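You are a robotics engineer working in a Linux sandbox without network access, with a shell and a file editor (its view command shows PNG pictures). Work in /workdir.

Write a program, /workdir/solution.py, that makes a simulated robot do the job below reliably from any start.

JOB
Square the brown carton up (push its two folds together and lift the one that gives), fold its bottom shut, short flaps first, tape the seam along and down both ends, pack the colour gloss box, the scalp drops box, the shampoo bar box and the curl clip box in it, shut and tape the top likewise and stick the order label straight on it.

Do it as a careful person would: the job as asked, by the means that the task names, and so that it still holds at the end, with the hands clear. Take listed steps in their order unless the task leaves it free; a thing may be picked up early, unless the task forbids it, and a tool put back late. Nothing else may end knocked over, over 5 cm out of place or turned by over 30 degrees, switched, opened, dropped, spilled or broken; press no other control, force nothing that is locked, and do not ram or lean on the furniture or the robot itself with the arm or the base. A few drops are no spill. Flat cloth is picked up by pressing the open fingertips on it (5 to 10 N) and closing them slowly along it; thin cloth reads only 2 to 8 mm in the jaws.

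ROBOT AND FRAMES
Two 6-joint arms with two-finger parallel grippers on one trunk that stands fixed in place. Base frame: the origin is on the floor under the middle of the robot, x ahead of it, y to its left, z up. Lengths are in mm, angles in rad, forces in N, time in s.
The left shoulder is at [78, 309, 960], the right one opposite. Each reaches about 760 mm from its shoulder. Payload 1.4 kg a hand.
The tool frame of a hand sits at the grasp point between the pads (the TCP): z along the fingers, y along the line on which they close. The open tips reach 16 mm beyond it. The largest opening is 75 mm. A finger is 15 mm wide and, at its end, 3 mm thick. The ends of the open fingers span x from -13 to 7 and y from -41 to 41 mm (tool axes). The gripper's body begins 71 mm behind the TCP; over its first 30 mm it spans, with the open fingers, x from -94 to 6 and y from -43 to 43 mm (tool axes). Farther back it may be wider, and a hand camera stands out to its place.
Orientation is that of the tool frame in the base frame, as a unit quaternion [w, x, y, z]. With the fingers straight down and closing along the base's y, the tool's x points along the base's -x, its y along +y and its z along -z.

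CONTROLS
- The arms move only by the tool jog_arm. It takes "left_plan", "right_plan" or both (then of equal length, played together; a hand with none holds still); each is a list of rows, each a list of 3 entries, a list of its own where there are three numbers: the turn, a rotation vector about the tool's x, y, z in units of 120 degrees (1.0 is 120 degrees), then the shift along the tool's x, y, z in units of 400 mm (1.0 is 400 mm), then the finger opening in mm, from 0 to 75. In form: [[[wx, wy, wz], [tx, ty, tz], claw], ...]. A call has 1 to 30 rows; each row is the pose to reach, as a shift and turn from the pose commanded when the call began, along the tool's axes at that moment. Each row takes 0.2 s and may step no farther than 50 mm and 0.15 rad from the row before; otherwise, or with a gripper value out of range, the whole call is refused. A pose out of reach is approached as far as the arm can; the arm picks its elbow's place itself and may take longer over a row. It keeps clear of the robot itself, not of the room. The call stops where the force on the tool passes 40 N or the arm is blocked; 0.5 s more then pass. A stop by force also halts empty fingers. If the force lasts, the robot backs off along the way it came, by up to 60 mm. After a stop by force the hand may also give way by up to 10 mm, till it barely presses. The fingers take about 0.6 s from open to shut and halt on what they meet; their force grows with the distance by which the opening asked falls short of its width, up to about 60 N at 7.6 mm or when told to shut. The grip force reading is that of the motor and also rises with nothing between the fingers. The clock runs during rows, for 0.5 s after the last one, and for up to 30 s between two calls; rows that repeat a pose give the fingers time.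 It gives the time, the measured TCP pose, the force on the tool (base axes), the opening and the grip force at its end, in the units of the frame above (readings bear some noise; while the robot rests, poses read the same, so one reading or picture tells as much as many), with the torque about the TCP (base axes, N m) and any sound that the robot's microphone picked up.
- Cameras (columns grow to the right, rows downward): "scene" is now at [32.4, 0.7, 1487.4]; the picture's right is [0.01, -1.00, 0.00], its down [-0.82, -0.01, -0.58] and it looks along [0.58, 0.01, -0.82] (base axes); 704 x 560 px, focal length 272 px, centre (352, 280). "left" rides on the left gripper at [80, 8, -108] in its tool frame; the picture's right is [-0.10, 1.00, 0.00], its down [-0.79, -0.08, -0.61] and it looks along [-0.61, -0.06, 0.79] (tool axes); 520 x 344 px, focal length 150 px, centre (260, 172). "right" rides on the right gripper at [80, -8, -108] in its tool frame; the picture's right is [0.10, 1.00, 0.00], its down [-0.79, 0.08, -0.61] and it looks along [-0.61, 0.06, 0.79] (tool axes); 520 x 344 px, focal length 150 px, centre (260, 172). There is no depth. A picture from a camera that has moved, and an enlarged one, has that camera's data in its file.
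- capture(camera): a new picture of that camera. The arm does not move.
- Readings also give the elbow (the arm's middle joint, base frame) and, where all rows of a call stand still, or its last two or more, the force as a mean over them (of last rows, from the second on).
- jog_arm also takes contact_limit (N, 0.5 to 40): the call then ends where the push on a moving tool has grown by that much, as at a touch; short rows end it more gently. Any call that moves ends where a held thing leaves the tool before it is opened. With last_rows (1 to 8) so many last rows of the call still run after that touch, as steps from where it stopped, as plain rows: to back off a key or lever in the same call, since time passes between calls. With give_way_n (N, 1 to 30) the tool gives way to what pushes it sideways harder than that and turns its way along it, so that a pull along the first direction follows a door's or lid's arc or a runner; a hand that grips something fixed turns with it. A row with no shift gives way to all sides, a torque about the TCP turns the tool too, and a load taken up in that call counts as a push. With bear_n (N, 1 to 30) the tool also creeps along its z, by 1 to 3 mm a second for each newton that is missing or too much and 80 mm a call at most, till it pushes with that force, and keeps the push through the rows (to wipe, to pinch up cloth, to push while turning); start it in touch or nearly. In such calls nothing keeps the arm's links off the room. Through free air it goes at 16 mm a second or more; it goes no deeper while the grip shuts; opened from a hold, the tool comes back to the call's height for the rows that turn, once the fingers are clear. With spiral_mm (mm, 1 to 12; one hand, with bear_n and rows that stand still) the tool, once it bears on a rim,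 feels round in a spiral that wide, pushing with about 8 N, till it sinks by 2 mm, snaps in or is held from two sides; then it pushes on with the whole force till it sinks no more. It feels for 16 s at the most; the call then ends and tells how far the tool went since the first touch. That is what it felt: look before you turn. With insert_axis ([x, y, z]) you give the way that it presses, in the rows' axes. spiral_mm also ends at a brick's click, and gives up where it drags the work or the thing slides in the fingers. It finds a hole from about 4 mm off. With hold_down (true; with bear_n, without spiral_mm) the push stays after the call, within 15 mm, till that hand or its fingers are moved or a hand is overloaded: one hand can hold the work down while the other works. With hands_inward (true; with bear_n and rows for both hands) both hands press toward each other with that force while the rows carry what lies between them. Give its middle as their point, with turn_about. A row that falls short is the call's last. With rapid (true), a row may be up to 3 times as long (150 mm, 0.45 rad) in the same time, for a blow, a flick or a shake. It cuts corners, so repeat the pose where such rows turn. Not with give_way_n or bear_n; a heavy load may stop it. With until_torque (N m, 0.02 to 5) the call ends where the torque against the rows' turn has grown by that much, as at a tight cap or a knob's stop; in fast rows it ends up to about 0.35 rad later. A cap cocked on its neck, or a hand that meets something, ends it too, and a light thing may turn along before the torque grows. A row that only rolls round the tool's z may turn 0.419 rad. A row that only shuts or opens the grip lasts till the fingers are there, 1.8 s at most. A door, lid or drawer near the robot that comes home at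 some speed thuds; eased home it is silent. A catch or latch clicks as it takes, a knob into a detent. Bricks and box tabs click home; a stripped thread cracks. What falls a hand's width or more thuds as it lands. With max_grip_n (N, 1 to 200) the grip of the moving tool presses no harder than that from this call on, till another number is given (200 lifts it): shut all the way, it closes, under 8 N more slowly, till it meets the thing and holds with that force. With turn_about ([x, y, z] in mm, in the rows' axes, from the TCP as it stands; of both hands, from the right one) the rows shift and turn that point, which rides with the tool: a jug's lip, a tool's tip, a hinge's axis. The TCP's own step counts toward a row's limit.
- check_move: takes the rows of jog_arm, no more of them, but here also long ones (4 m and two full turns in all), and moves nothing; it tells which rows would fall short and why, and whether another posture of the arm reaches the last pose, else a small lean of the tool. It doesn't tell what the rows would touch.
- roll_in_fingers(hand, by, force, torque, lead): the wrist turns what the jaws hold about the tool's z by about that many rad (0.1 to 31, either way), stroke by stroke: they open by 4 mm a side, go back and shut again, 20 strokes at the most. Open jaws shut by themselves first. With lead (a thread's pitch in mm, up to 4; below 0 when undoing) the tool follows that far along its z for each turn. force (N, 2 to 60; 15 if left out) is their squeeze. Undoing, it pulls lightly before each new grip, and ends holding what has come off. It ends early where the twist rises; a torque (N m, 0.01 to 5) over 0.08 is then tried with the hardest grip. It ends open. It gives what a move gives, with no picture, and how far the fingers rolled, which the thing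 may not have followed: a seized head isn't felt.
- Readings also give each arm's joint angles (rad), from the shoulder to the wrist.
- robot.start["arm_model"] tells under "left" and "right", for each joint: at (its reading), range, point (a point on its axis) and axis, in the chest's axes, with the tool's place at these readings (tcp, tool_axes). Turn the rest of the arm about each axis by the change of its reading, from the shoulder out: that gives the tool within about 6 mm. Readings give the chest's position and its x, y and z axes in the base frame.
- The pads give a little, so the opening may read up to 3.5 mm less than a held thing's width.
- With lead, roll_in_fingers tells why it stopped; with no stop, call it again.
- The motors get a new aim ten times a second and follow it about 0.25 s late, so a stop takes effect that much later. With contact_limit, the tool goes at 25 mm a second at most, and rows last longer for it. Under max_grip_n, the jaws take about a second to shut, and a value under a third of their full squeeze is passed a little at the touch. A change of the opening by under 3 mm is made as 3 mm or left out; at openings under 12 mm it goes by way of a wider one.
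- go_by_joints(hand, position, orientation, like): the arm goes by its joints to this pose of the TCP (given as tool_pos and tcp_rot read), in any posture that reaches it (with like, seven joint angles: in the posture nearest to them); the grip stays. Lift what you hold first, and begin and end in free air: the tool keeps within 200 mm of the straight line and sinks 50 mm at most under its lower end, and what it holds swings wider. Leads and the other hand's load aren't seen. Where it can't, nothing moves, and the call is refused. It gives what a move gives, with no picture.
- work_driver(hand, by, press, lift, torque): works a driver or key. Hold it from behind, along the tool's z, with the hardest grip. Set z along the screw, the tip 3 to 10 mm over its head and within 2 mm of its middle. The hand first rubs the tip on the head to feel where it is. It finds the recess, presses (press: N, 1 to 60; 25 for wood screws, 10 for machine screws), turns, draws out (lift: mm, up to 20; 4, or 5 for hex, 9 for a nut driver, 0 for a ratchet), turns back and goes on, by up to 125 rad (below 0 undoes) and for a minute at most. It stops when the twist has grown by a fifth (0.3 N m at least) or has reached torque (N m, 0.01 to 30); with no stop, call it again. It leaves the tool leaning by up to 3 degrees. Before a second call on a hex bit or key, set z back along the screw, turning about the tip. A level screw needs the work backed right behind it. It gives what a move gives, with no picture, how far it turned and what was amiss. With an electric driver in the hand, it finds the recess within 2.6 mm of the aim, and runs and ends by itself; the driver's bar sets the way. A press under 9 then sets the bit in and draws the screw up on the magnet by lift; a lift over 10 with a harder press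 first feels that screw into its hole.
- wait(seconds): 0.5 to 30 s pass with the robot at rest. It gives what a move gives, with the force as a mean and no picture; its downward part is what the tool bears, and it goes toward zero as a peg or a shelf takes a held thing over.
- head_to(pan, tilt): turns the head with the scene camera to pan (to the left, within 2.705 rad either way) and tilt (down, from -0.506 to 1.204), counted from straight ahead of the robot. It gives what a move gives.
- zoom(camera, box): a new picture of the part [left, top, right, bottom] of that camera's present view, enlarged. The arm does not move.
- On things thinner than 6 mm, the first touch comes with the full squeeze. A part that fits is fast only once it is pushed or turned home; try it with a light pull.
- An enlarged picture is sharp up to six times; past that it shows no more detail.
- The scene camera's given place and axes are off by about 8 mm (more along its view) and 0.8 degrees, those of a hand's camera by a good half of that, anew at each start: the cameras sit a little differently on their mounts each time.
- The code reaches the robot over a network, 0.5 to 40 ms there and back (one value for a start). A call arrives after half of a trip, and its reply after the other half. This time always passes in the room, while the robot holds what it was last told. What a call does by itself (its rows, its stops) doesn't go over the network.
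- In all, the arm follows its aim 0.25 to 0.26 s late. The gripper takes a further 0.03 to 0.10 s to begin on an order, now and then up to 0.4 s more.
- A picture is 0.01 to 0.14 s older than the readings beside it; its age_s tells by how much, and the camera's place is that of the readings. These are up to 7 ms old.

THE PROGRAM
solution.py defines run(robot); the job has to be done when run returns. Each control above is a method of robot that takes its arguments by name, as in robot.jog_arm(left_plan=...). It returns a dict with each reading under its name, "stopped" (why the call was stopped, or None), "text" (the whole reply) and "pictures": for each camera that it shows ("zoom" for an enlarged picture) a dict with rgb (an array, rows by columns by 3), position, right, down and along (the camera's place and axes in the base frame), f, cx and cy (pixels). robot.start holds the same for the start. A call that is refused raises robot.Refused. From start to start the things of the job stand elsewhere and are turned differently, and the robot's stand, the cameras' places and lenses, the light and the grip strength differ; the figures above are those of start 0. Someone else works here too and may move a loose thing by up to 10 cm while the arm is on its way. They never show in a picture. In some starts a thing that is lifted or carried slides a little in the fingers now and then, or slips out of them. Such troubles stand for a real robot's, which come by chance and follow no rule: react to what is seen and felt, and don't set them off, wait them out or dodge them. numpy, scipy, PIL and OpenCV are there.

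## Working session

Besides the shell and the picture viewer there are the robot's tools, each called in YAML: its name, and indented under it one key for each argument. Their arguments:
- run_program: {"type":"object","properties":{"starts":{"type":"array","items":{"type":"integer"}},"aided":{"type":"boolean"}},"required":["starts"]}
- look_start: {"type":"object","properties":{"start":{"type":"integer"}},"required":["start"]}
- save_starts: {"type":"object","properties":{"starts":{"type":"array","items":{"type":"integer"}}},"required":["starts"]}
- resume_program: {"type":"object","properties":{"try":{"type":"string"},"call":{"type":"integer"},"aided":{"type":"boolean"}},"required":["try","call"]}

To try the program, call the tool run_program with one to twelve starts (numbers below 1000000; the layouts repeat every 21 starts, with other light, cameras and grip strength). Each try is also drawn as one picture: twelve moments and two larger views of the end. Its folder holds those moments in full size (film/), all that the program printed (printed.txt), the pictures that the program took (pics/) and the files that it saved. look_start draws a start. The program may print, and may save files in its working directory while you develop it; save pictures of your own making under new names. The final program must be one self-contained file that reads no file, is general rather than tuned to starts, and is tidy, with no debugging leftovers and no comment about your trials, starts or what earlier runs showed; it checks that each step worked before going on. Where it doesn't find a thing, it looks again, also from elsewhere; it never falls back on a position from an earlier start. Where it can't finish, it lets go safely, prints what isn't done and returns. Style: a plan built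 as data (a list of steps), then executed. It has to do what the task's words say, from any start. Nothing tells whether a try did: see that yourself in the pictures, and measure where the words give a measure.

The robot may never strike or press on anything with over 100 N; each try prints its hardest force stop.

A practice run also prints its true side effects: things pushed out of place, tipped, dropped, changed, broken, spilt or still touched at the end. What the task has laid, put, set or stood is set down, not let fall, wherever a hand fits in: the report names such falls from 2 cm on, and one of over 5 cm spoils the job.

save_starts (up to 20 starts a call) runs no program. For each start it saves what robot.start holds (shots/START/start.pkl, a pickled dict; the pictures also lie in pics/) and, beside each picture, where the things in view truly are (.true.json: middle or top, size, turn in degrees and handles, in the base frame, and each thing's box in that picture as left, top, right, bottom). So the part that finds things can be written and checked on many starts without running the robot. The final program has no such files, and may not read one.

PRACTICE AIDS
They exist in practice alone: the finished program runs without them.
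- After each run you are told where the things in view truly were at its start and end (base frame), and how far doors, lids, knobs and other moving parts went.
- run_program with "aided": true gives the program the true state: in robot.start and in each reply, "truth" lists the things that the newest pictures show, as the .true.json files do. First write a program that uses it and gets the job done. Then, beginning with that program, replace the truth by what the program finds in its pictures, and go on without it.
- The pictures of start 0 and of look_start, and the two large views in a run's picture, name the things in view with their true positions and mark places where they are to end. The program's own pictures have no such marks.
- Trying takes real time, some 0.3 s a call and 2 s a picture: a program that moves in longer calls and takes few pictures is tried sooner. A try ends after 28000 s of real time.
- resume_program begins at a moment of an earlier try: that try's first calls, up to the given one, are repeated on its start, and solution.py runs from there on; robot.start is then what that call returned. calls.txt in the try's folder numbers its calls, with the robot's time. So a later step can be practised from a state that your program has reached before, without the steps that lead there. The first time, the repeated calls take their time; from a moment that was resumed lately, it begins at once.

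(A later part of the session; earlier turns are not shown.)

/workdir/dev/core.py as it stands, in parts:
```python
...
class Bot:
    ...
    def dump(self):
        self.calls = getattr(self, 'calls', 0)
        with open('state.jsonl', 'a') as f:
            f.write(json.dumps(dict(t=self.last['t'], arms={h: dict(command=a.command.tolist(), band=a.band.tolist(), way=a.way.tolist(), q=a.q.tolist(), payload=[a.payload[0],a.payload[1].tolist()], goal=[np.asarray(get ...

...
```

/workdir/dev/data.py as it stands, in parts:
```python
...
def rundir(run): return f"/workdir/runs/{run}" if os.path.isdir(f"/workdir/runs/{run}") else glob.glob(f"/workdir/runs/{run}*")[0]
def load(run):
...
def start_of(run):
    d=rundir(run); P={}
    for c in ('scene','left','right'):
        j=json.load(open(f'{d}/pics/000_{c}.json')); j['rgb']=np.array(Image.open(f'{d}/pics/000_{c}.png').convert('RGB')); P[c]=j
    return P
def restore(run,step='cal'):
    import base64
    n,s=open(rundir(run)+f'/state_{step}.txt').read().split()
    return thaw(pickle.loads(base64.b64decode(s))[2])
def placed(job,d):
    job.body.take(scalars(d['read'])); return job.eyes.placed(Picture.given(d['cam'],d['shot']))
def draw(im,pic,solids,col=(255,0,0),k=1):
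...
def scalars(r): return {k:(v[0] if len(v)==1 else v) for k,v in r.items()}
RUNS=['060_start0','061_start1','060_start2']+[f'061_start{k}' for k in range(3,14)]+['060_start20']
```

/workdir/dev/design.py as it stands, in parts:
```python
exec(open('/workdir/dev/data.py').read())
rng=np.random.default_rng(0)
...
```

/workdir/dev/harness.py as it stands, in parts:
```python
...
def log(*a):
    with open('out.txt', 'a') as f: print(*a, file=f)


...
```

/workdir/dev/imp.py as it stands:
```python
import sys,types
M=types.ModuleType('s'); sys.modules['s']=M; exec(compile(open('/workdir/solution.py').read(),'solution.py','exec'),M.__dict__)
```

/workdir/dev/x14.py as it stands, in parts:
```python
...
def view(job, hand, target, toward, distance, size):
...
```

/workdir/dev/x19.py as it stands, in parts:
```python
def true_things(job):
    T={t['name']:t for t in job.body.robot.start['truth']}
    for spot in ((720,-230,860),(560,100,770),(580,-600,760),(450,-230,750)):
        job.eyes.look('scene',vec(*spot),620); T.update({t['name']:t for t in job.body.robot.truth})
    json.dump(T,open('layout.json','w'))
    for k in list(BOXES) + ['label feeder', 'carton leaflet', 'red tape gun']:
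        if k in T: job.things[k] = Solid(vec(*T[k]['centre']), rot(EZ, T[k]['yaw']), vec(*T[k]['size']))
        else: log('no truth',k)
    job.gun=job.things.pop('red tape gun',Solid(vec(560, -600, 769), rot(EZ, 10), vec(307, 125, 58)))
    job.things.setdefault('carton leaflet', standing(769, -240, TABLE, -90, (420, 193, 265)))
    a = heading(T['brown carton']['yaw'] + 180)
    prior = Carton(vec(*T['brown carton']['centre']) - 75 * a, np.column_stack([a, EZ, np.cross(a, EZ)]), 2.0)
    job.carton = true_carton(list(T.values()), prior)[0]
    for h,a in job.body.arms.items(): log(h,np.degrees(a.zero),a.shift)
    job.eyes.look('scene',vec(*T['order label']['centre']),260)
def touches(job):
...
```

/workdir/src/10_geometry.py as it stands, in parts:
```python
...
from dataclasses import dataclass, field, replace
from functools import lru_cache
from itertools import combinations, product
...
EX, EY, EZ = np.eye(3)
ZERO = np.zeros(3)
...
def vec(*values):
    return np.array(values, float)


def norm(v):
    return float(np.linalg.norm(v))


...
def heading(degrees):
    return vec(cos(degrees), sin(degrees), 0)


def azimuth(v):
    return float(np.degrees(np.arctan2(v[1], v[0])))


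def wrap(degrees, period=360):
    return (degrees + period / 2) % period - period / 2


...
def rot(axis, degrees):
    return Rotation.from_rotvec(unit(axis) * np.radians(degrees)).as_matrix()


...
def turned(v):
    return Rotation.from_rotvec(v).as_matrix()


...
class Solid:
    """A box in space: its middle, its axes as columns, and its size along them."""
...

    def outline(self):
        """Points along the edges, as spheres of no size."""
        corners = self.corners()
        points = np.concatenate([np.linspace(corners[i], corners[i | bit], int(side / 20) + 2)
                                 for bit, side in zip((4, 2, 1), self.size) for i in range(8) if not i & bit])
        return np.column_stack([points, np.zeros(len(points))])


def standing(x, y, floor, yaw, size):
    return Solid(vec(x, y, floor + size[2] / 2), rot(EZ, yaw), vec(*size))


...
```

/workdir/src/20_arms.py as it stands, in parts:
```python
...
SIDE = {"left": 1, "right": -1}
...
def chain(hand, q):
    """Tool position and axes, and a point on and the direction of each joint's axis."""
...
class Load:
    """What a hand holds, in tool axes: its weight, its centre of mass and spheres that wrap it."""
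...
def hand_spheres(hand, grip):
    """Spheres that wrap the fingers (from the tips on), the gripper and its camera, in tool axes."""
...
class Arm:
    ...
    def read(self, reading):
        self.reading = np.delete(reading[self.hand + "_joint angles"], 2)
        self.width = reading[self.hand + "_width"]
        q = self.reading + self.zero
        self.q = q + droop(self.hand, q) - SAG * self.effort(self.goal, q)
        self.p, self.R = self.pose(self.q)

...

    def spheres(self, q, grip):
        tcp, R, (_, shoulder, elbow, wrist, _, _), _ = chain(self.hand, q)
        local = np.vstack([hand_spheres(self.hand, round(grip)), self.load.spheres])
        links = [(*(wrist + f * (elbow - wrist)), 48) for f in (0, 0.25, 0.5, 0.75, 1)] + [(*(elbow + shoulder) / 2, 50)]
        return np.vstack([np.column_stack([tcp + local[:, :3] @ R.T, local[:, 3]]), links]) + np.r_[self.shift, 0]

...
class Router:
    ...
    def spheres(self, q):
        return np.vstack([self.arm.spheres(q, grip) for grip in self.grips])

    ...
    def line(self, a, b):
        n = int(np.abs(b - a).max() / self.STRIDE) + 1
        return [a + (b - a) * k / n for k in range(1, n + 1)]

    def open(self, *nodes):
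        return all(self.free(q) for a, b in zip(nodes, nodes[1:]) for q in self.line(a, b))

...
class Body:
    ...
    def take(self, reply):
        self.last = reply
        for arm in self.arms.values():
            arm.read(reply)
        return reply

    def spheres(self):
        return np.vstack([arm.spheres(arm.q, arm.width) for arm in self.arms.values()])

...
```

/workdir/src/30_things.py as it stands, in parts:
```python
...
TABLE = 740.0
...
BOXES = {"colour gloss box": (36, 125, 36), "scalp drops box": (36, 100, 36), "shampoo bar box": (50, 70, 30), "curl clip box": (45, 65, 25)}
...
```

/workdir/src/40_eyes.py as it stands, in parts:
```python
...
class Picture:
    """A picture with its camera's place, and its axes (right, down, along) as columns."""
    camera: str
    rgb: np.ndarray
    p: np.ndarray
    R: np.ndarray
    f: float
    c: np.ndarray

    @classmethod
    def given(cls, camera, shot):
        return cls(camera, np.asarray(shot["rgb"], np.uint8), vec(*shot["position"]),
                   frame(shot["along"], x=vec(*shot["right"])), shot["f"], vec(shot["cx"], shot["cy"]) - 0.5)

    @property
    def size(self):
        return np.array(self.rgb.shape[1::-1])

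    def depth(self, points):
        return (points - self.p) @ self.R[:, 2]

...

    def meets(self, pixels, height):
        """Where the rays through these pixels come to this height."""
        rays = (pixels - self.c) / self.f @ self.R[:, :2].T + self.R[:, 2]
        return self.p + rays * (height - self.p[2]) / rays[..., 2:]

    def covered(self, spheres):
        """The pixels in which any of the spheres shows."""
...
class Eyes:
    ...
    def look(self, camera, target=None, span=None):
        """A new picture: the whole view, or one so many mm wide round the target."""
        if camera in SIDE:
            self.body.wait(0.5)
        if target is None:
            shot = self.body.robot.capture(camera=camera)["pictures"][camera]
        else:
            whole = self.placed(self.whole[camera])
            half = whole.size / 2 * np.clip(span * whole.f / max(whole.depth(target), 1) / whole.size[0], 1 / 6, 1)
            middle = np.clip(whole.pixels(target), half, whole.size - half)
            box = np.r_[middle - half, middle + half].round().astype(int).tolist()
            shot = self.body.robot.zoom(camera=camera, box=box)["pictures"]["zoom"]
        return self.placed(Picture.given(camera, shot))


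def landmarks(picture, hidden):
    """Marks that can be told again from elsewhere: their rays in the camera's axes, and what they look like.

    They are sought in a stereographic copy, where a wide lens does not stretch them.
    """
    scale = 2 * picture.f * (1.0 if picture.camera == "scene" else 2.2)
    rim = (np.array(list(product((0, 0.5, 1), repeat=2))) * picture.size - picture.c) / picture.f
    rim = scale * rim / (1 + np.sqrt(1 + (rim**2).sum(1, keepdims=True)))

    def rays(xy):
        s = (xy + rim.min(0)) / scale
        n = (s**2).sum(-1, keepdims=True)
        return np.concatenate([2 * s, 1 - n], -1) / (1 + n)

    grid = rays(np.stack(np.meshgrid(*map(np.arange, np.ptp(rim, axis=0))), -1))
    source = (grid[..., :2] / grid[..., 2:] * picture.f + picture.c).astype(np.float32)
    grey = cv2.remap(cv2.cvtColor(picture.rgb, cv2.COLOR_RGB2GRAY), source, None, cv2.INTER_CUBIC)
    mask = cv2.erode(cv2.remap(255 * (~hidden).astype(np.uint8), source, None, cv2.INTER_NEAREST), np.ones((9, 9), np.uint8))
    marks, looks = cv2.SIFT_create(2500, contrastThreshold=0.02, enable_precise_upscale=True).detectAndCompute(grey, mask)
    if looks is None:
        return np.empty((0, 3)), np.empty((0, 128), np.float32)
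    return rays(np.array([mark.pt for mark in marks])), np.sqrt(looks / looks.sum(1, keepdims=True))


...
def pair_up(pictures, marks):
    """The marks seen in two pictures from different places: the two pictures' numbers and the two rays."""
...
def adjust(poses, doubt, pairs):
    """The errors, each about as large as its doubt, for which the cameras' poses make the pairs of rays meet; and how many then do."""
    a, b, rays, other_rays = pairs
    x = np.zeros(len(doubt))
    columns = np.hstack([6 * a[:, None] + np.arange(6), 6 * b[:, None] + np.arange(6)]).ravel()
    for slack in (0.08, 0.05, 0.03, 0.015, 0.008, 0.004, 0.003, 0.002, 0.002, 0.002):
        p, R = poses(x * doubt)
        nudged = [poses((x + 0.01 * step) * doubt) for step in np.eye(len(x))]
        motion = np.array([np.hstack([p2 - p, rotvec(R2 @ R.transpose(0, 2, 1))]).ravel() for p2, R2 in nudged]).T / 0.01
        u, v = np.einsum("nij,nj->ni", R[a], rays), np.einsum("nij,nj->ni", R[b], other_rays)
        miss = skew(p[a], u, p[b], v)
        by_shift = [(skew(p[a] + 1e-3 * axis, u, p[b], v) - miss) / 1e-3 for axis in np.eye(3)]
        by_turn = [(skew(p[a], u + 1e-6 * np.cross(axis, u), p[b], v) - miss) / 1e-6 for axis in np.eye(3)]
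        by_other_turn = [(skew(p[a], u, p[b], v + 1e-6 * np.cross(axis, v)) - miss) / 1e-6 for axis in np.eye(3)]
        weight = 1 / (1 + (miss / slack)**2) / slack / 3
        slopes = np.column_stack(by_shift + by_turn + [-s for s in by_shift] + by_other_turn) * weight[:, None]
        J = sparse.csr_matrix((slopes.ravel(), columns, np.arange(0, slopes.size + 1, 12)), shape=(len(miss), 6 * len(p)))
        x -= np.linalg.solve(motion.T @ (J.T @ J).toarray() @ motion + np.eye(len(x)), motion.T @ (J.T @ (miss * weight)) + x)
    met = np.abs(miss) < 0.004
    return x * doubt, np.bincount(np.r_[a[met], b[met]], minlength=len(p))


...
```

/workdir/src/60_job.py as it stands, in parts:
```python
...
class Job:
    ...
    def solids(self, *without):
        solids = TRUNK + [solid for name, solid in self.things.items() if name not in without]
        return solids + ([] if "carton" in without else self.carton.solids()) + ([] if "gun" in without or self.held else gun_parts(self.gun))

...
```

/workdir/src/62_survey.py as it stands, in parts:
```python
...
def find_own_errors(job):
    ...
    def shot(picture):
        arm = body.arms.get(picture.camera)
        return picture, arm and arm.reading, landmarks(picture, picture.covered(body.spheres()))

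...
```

View /workdir/v/a.png

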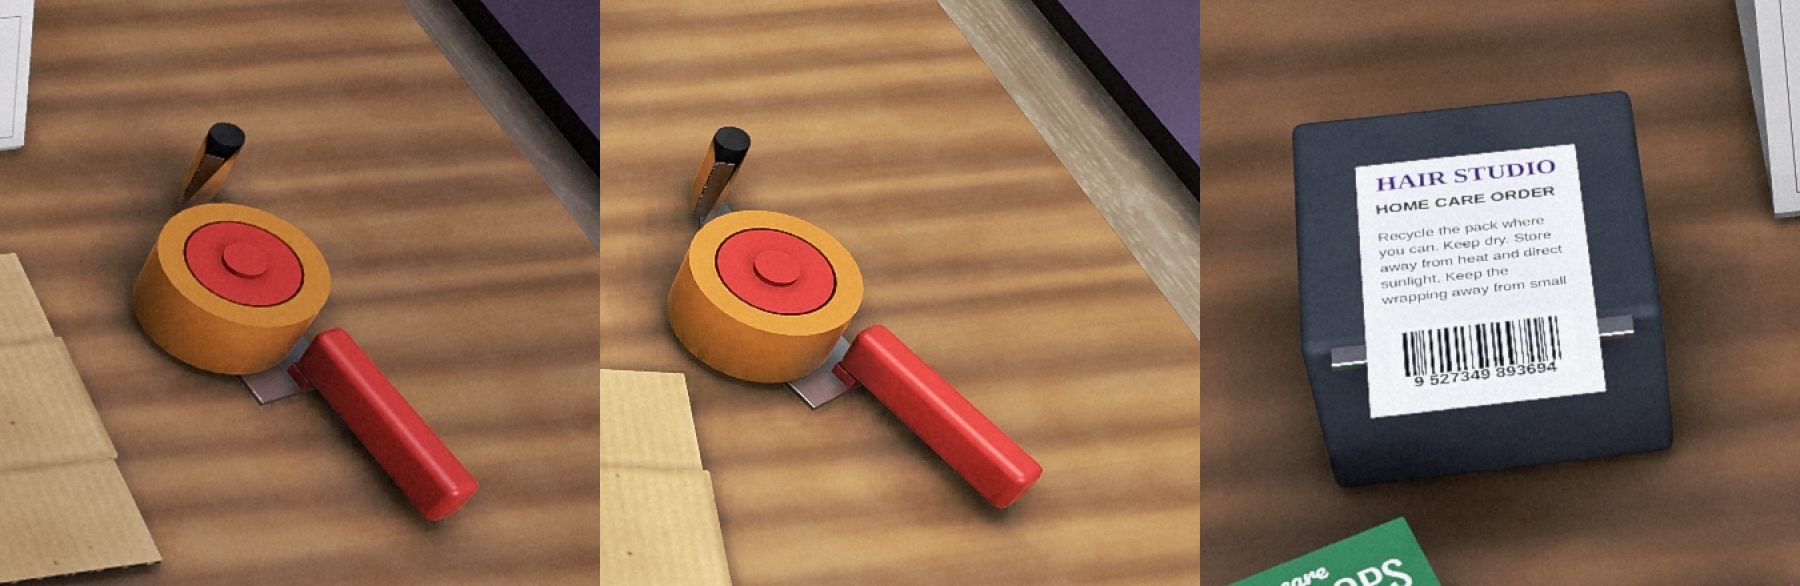

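```bash
cd /workdir && python3 - <<'E'
import re
p='src/10_geometry.py'; s=open(p).read()
s=s.replace("from functools import lru_cache","from functools import cached_property, lru_cache")
s=s.replace('''    def outline(self):
        """Points along the edges, as spheres of no size."""
        corners = self.corners()
        points = np.concatenate([np.linspace(corners[i], corners[i | bit], int(side / 20) + 2)
                                 for bit, side in zip((4, 2, 1), self.size) for i in range(8) if not i & bit])
        return np.column_stack([points, np.zeros(len(points))])
''','''    def edges(self, eye=None):
        """The two ends of each edge, in its own axes."""
        corners = np.array(list(product((-0.5, 0.5), repeat=3))) * self.size
        return np.array([(corners[i], corners[i | bit]) for bit in (4, 2, 1) for i in range(8) if not i & bit])

    def slabs(self):
        """The normals of its pairs of faces, and their distances from the middle."""
        return self.axes.T, self.size / 2

    def outline(self):
        """Points along the edges, as spheres of no size."""
        points = np.concatenate([np.linspace(a, b, int(norm(b - a) / 20) + 2) for a, b in Solid.edges(self)])
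        return np.column_stack([self.centre + points @ self.axes.T, np.zeros(len(points))])

    def hides(self, eye, points):
        normals, halves = self.slabs()
        start, run = normals @ (eye - self.centre), (points - eye) @ normals.T + 1e-9
        crossings = np.sort([(side * np.maximum(halves - 0.3, 0) - start) / run for side in (-1, 1)], axis=0)
        return crossings[0].max(1).clip(0) < crossings[1].min(1).clip(None, 1)

    def borne(self, bearer):
        """Given in the bearer's axes, where it is in space."""
        return replace(self, centre=bearer.at(*self.centre), axes=bearer.axes @ self.axes)


class Drum(Solid):
    """A cylinder along its z."""

    def edges(self, eye=EX):
        """Its rims, and its two flanks as they show from the eye."""
        local, (radius, _, half) = (eye - self.centre) @ self.axes, self.size / 2
        spread = np.degrees(np.arccos(min(radius / max(norm(local[:2]), 1), 1)))
        flanks = [[radius * heading(azimuth(local) + side * spread) + z * EZ for z in (-half, half)] for side in (-1, 1)]
        return np.array(flanks + [[radius * heading(a + b) + z * EZ for b in (-6, 6)] for a in range(0, 360, 12) for z in (-half, half)])

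    def slabs(self):
        normals = np.array([EZ] + [heading(a) for a in range(0, 180, 20)])
        return normals @ self.axes.T, np.r_[self.size[2], np.full(9, 0.98 * self.size[0])] / 2
''')
open(p,'w').write(s)

p='src/40_eyes.py'; s=open(p).read()
s=s.replace('''    """A picture with its camera's place, and its axes (right, down, along) as columns."""''','''    """A picture with its camera's place, its axes (right, down, along) as columns, and the pixels that the arms may hide."""''')
s=s.replace('''    c: np.ndarray

''','''    c: np.ndarray
    hidden: np.ndarray = None

''')
s=s.replace('''    def depth(self, points):''','''    @cached_property
    def hsv(self):
        return cv2.cvtColor(cv2.GaussianBlur(self.rgb / np.float32(255), (0, 0), 1), cv2.COLOR_RGB2HSV).transpose(2, 0, 1)

    @cached_property
    def tones(self):
        """Brightness and, magnified, two colour differences, all as ratios."""
        logs = np.log(cv2.GaussianBlur(self.rgb.astype(np.float32), (0, 0), 0.7) + 25)
        return logs @ np.float32([(0.33, 2, 0.5), (0.33, -2, 0.5), (0.33, 0, -1)])

    def depth(self, points):''')
s=s.replace('''        return self.placed(Picture.given(camera, shot))


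def landmarks(picture, hidden):''','''        picture = self.placed(Picture.given(camera, shot))
        return replace(picture, hidden=picture.covered(self.body.spheres()))


def sample(image, pixels):
    return cv2.remap(image, pixels.astype(np.float32), None, cv2.INTER_LINEAR, borderMode=cv2.BORDER_REPLICATE)


def landmarks(picture):''')
s=s.replace("255 * (~hidden)","255 * (~picture.hidden)")
open(p,'w').write(s)
p='src/62_survey.py'; s=open(p).read()
s=s.replace("landmarks(picture, picture.covered(body.spheres()))","landmarks(picture)")
open(p,'w').write(s)
p='src/20_arms.py'; s=open(p).read()
s=s.replace('''        return np.vstack([arm.spheres(arm.q, arm.width) for arm in self.arms.values()])''','''        return np.vstack([arm.spheres(arm.q, arm.width, loaded=False) for arm in self.arms.values()])''')
s=s.replace('''    def spheres(self, q, grip):
        tcp,''','''    def spheres(self, q, grip, loaded=True):
        tcp,''')
s=s.replace("local = np.vstack([hand_spheres(self.hand, round(grip)), self.load.spheres])","local = np.vstack([hand_spheres(self.hand, round(grip)), (self.load if loaded else Load()).spheres])")
open(p,'w').write(s)
E
cat > src/45_fit.py <<'E'


# ---------------------------------------------------------------- finding things in pictures

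def ramp(value, low, high):
    return np.clip((value - low) / (high - low), 0, 1).astype(np.float32)


def hued(hue, spread, vivid):
    """Tells for each pixel, from 0 to 1, how well it has this hue and at least this saturation."""
    def tint(picture):
        h, s, v = picture.hsv
        return ramp(np.abs(wrap(h - hue)), spread + 4, spread - 4) * ramp(s, 0.6 * vivid, vivid) * ramp(v, 0.1, 0.2)
    return tint


def cardboard(picture):
    """Board is yellower and lighter than the other browns in view."""
    h, s, v = picture.hsv
    brown = hued(31, 19, 0.25)(picture) * ramp(s, 0.75, 0.65)
    shade = h + 12 * np.log(v + 0.02)
    middle = np.percentile(shade[brown > 0.5], (20, 97)).mean() if (brown > 0.5).any() else 0
    return brown * ramp(shade, middle - 5, middle + 5)


def white(picture):
    h, s, v = picture.hsv
    return ramp(s, 0.25, 0.15) * ramp(v, 0.45, 0.6)


def dark(picture):
    h, s, v = picture.hsv
    return ramp(v, 0.45, 0.35) * (1 - hued(25, 20, 0.3)(picture))


def spot(picture, tint, parts, area):
    """Where on the table the tops of these parts, given about the origin, best cover what has this tint and leave bare what is round them.

    It gives their place (x, y, yaw) and how well they fit there, from 0 to 1.
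    """
    cell, top = 3.0, np.mean([part.at(0, 0, part.size[2] / 2)[2] for part in parts])
    grid = np.stack(np.meshgrid(*(np.arange(low - 150, high + 150, cell) for low, high in area), [top], indexing="ij"), -1)[:, :, 0]
    pixels = picture.pixels(grid)
    plan = sample(tint(picture) * ~picture.hidden, pixels) * ((pixels >= 0) & (pixels < picture.size)).all(-1)
    half = int(max(np.linalg.norm(part.corners()[:, :2], axis=1).max() for part in parts) / cell) + 6
    around = np.stack(np.meshgrid(*[cell * np.arange(-half, half + 1)] * 2, [top + 99], indexing="ij"), -1).reshape(-1, 3)
    found = []
    for yaw in range(-180, 180, 5):
        inside = np.any([part.hides(-1e6 * EZ, around @ rot(EZ, yaw)) for part in parts], 0).reshape(2 * half + 1, -1)
        ring = ndimage.binary_dilation(inside, iterations=5) & ~inside
        match = cv2.filter2D(plan, -1, inside / inside.sum() - ring / ring.sum())[50:-50, 50:-50]
        cell_at = np.unravel_index(match.argmax(), match.shape)
        found.append((float(match.max()), *grid[50:, 50:][cell_at][:2], yaw))
    return vec(*max(found)[1:]), max(found)[0]


class Tracing:
    """The edges of some solids that a picture should show, and how much like an edge it looks across each, within so many mm."""

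    def __init__(self, picture, solids, others, tint, reach):
        self.picture = picture
        scale = picture.f / max(picture.depth(np.mean([solid.centre for solid in solids], 0)), 80)
        self.mark(solids, others, max(4.0, 6 / scale))
        self.span = int(reach * scale) + 3
        self.profiles = self.across(solids, tint, max(0.6, scale * reach / 12)) if len(self.owner) else np.zeros((0, 2 * self.span + 1))

    def mark(self, solids, others, spacing):
        picture, marks = self.picture, []
        for k, solid in enumerate(solids):
            for a, b in solid.edges(picture.p):
                count = int(norm(b - a) / spacing + 0.7)
                marks += [(k, *(a + (i + 0.5) / count * (b - a)), *(solid.axes @ (b - a) / count)) for i in range(count)]
        marks = np.array(marks).reshape(-1, 7)
        self.owner, self.local = marks[:, 0].astype(int), marks[:, 1:4]
        points = self.points(solids)
        at = picture.pixels(points)
        run = picture.pixels(points + marks[:, 4:] / 2) - picture.pixels(points - marks[:, 4:] / 2)
        length = np.linalg.norm(run, axis=1)
        self.open = (length > 1.5) & (picture.depth(points) > 40) & ~np.any([s.hides(picture.p, points) for s in solids + others], 0)
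        column, row = np.clip(at, 0, picture.size - 1).astype(int).T
        shown = self.open & ((at > 3) & (at < picture.size - 4)).all(1) & ~picture.hidden[row, column]
        self.owner, self.local, self.at, self.run = self.owner[shown], self.local[shown], at[shown], run[shown]
        self.normal = (run[shown] / length[shown, None]) @ [(0, 1), (-1, 0)]

    def points(self, solids):
        centres, axes = (np.array([getattr(solid, k) for solid in solids])[self.owner] for k in ("centre", "axes"))
        return centres + np.einsum("nij,nj->ni", axes, self.local)

    def across(self, solids, tint, blur):
        picture = self.picture
        lines = self.at[:, None] + np.arange(-self.span - 1, self.span + 2)[:, None] * self.normal[:, None]

        def read(image):
            return np.mean([sample(image, lines + f * self.run[:, None]) for f in (-0.6, -0.3, 0, 0.3, 0.6)], 0)

        tones = read(picture.tones)
        contrast = np.linalg.norm(tones[:, 2:] - tones[:, :-2], axis=2)
        profiles = contrast**2 / (contrast**2 + 0.08**2)
        profiles = profiles * (0.6 + 0.4 * contrast / ndimage.maximum_filter1d(contrast + 1e-6, 7, axis=1))
        if tint is not None:
            beside = [picture.meets_far(self.at + side * 2 * self.normal) for side in (1, -1)]
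            inward = np.subtract(*(np.any([solid.hides(picture.p, rays) for solid in solids], 0).astype(float) for rays in beside))
            step = ndimage.gaussian_filter1d(read(tint(picture))[:, 1:-1], 1.5 * blur + 0.5, axis=1, order=1) * 2.5 * (1.5 * blur + 0.5)
            profiles = profiles + inward[:, None] * step
        return ndimage.gaussian_filter1d(profiles, blur, axis=1)

    def offsets(self, solids):
        """How far, in pixels, the edges of these solids lie from the marked ones."""
        return ((self.picture.pixels(self.points(solids)) - self.at) * self.normal).sum(1)

    def scores(self, offsets):
        place = np.clip(offsets + self.span, 0, 2 * self.span - 1e-6)
        low, rows = place.astype(int), np.arange(len(self.owner))
        return self.profiles[rows, low] * (1 - place + low) + self.profiles[rows, low + 1] * (place - low)


def fit(shape, guess, doubt, pictures, others=(), tint=None, reaches=(30, 10, 4)):
    """The values, within some of their doubt of the guess, for which the edges of shape's solids lie on edges in the pictures.

    It also gives how well they then do, about 0.2 where there is nothing and over 0.5 where the thing is.
    """
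    rng, x, doubt = np.random.default_rng(0), np.zeros(len(guess)), vec(*doubt)
    for reach in reaches:
        tracings = [Tracing(picture, shape(guess + x * doubt), list(others), tint, reach) for picture in pictures]
        nudged = [shape(guess + (x + 0.01 * step) * doubt) for step in np.eye(len(x))]
        slopes = [np.array([tracing.offsets(solids) / 0.01 for solids in nudged]) for tracing in tracings]
        spread = np.minimum(1.5, 0.6 / (np.hstack([np.abs(slope) / tracing.span for slope, tracing in zip(slopes, tracings)]).max(1, initial=1e-6)))
        best = np.zeros(len(x))
        for size in np.geomspace(1, 0.04, 22):
            trials = best + size * spread * rng.normal(size=(160, len(x))) * (rng.random((160, len(x))) < rng.random((160, 1)) + 0.1)
            trials[0] = best
            score = sum(tracing.scores(trials @ slope).sum(1) for slope, tracing in zip(slopes, tracings))
            best = trials[np.argmax(score - 0.5 * ((x + trials)**2).sum(1))]
        x = x + best
    scores = np.concatenate([tracing.scores(best @ slope) for slope, tracing in zip(slopes, tracings)])
    return guess + x * doubt, float(scores.sum() / (len(scores) + 10))
E
python3 - <<'E'
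p='/workdir/src/40_eyes.py'; s=open(p).read()
s=s.replace('''    def meets(self, pixels, height):
        """Where the rays through these pixels come to this height."""
        rays = (pixels - self.c) / self.f @ self.R[:, :2].T + self.R[:, 2]
        return self.p + rays * (height - self.p[2]) / rays[..., 2:]
''','''    def beyond(self, pixels):
        """Points far out on the rays through these pixels."""
        return self.p + 3000 * ((pixels - self.c) / self.f @ self.R[:, :2].T + self.R[:, 2])
''')
open(p,'w').write(s)
p='/workdir/src/45_fit.py'; s=open(p).read()
s=s.replace('meets_far','beyond')
open(p,'w').write(s)
p='/workdir/dev/data.py'; s=open(p).read()
s=s.replace("job.body.take(scalars(d['read'])); return job.eyes.placed(Picture.given(d['cam'],d['shot']))","job.body.take(scalars(d['read'])); p=job.eyes.placed(Picture.given(d['cam'],d['shot'])); return replace(p,hidden=p.covered(job.body.spheres()))")
s+='''
def traced(pic,solids,k=2,box=None,col=(0,255,255)):
    im=cv2.resize(pic.rgb,None,fx=k,fy=k,interpolation=cv2.INTER_CUBIC); t=Tracing(pic,solids,[],None,3)
    for a,r in zip(t.at,t.run): cv2.line(im,tuple((((a-r/4+.5)*k-.5)*16).astype(int).tolist()),tuple((((a+r/4+.5)*k-.5)*16).astype(int).tolist()),col,1,cv2.LINE_AA,4)
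    if box and len(t.at):
        c=(t.at.min(0)+t.at.max(0))/2*k; h=np.ptp(t.at,axis=0).max()*k*.6+6
        im=cv2.getRectSubPix(im,(int(2*h),int(2*h)),tuple(c.tolist()))
    return im
'''
open(p,'w').write(s)
E
cat > /tmp/t4.py <<'E'
exec(open('/workdir/dev/data.py').read())
TINT=dict(zip(BOXES,(hued(264,18,.3),hued(145,28,.25),hued(56,11,.35),hued(322,27,.17))))
for run in RUNS[int(sys.argv[1]):int(sys.argv[2])]:
    D=load(run); job=restore(run,'truth'); t=time.time()
    P=[placed(job,d) for d in D[:28]]
    print(run)
    for n,size in BOXES.items():
        x,q=spot(P[0],TINT[n],[standing(0,0,TABLE,0,size)],((250,850),(-300,450)))
        others=job.solids(n,'carton')[2:]
        shape=lambda v:[standing(v[0],v[1],TABLE+v[3],v[2],size)]
        v,s=fit(shape,np.r_[x,0],(10,10,8,10),[P[2]]+P[4:24],others,TINT[n])
        b=job.things[n]
        print('  ',n[:6],b.centre[:2],'spot',x[:2]-b.centre[:2],round(wrap(x[2]-b.yaw,180)),round(q,2),'fit',v[:2]-b.centre[:2],'z %.1f yaw %.1f s %.2f'%(v[3],wrap(v[2]-b.yaw,180),s))
    c=job.carton
    flat=lambda v:replace(c,centre=vec(v[0],v[1],c.centre[2]+v[3]),axes=np.column_stack([heading(v[2]),EZ,heading(v[2]-90)])).solids()
    x,q=spot(P[0],cardboard,[standing(0,0,TABLE,0,(370,248,9))],((300,650),(-450,50))); x[2]=x[2]%180
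    v,s=fit(flat,np.r_[x,0],(10,10,4,10),[P[3]]+P[4:24],job.solids('carton')[2:],cardboard)
    print('   carton',c.centre[:2],'spot',x[:2]-c.centre[:2],round(x[2]-azimuth(c.along)),round(q,2),'fit',v[:2]-c.centre[:2],'z %.1f yaw %.1f s %.2f'%(v[3],v[2]-azimuth(c.along),s),round(time.time()-t,1))
E
dev/mk.sh dev/x19.py; python3 /tmp/t4.py 0 3
```

```text
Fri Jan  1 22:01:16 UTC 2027
060_start0
   colour [469. 212.] spot [-39.  -5.] -6 0.46 fit [-8.6  2.5] z -9.8 yaw 0.2 s 1.02
   scalp  [612.  56.] spot [-20.   1.] 0 0.54 fit [-5.6  1.9] z -13.5 yaw 0.2 s 1.13
   shampo [480.  15.] spot [-14.   0.] -3 0.9 fit [-7.4  0.7] z -10.3 yaw -0.6 s 1.14
   curl c [655. -87.] spot [-39.   3.] -2 0.57 fit [-4.3  0.4] z -15.2 yaw -0.6 s 1.16
   carton [ 497.6 -276.6] spot [-11.6   0.6] 0 0.67 fit [-6.1 -0.8] z -10.4 yaw 0.2 s 0.77 7.8
061_start1
   colour [536. 215.] spot [-25.  -2.] 7 0.55 fit [5.6 5.6] z -6.5 yaw 0.1 s 1.32
   scalp  [351. 220.] spot [1. 2.] -1 0.62 fit [5.2 4.6] z -5.3 yaw 0.1 s 1.19
   shampo [425. 141.] spot [2. 3.] 3 0.8 fit [5.7 4.2] z -5.9 yaw 0.4 s 1.18
   curl c [337. 329.] spot [ 0. -2.] 7 0.69 fit [4.4 4.3] z -4.2 yaw 0.6 s 1.28
   carton [ 397.8 -146.9] spot [4.2 5.9] 1 0.82 fit [8.2 4.3] z -7.4 yaw 0.1 s 0.84 8.0
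060_start2
   colour [455. 114.] spot [-25.  -3.] -2 0.72 fit [-6.3  3.8] z -1.9 yaw -0.7 s 1.24
   scalp  [368. 259.] spot [-16.  -1.] -11 0.55 fit [-7.8  4.5] z -1.8 yaw -0.5 s 1.11
   shampo [314. 108.] spot [-10.   3.] -1 0.9 fit [-7.4  4.8] z 0.0 yaw 0.1 s 1.04
   curl c [550. 255.] spot [-24.  -6.] -4 0.69 fit [-7.9  3.4] z -0.7 yaw 0.3 s 1.30
   carton [ 417.7 -162. ] spot [-6.7  3. ] -2 0.78 fit [-6.6  2.6] z -0.9 yaw -0.2 s 0.75 7.9
```

```bash
cd /workdir && cat > dev/cal6.py <<'E'
# prepares pairs + anchors for each surveyed run -> /tmp/cal_RUN.pkl
exec(open('/workdir/dev/data.py').read())
TINT=dict(zip(BOXES,(hued(264,18,.3),hued(145,28,.25),hued(56,11,.35),hued(322,27,.17))))
for run in RUNS[int(sys.argv[1])::2]:
    D=load(run); job=restore(run,'truth'); t=time.time(); T=json.load(open(rundir(run)+'/layout.json'))
    P=[placed(job,d) for d in D[:29]]; A=[]
    for n,size in BOXES.items():
        b=job.things[n]; shape=lambda v:[standing(v[0],v[1],TABLE+v[3],v[2],size)]
        v,s=fit(shape,np.r_[b.centre[:2],b.yaw,-5],(10,10,3,10),[P[2]]+P[4:24],job.solids(n,'carton')[2:],TINT[n],(30,10,4,3))
        A.append((shape(v)[0].centre,b.centre))
    l=T['order label']; shape=lambda v:[standing(v[0],v[1],815+v[3],v[2],(114,76,.2))]
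    v,s=fit(shape,np.r_[l['centre'][:2],l['yaw']+90,-8],(10,10,3,10),[P[28]]+P[4:24],[],white,(30,10,4,3)); A.append((shape(v)[0].centre,vec(*l['centre'])))
    c=job.carton; flat=lambda v:replace(c,centre=c.centre+v[:3],axes=turned(v[3:])@c.axes)
    v,s=fit(lambda v:flat(v).solids(),vec(0,0,-5,0,0,0),(10,10,10,.02,.02,.02),[P[3]]+P[4:24],job.solids('carton')[2:],cardboard,(30,10,4,3))
    for a in product((-130,130),(0,),(-80,80)): A.append((flat(v).centre+flat(v).axes@a,c.centre+c.axes@a))
    A=np.array(A); print(run,(A[:,0]-A[:,1]).T.round(1).tolist()[2],flush=True)
    pics=P[1:24]; marks=[landmarks(p) for p in pics]
    out=dict(pairs=pair_up(pics,marks),A=A,cam=[p.camera for p in pics],p=np.array([p.p for p in pics]),R=np.array([p.R for p in pics]),
      read=[None if p.camera=='scene' else np.delete(d['read'][p.camera+'_joint angles'],2) for p,d in zip(pics,D[1:24])],scene=(job.eyes.whole['scene'].p,job.eyes.whole['scene'].R))
    S=start_of(run); out['mounts']={'scene':(ZERO,np.eye(3))}
    for h in SIDE:
        d=D[4 if h=='left' else 14]; g=Picture.given(h,d['shot']); p,R=chain(h,np.delete(d['read'][h+'_joint angles'],2))[:2]; out['mounts'][h]=((g.p-p)@R,R.T@g.R)
    out['touch']=[]
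    for line in open(rundir(run)+'/out.txt'):
        w=line.split()
        if w and w[0]=='touch':
            d=[d for d in D if d['n']>int(w[2])][0]; out['touch'].append((w[1],np.delete(d['read'][w[1]+'_joint angles'],2),float(w[5]),float(w[3])))
    pickle.dump(out,open(f'/workdir/v/cal_{run}.pkl','wb'))
E
export OMP_NUM_THREADS=1; (python3 dev/cal6.py 0 & python3 dev/cal6.py 1; wait)
```

```text
061_start1 [-6.8, -5.2, -6.1, -3.9, -6.5, -10.4, -9.8, -6.4, -5.8]
060_start0 [-9.9, -13.2, -11.2, -15.2, -14.2, -12.0, -12.1, -9.8, -9.9]
061_start3 [-12.4, -12.6, -12.2, -12.4, -12.2, -10.1, -10.1, -11.1, -11.1]
061_start5 [-5.0, -7.3, -6.3, -8.0, -7.9, -8.5, -8.5, -7.0, -6.9]
061_start7 [-9.1, -1.1, -2.8, -1.7, -3.3, -2.4, -1.9, -0.8, -0.3]
061_start9 [-7.1, -4.8, -3.6, -7.1, -10.1, -7.5, -9.7, -5.9, -8.1]
061_start11 [-2.3, -1.5, -2.5, -3.4, -3.7, -4.4, -4.8, -2.2, -2.6]
061_start13 [-4.4, -5.0, -7.2, -5.6, -7.9, -6.0, -8.6, -3.2, -5.8]Traceback (most recent call last):
  File "/workdir/dev/cal6.py", line 27, in <module>
    d=[d for d in D if d['n']>int(w[2])][0]; out['touch'].append((w[1],np.delete(d['read'][w[1]+'_joint angles'],2),float(w[5]),float(w[3])))
                              ~~~^^^^^^
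ValueError: invalid literal for int() with base 10: '['
```

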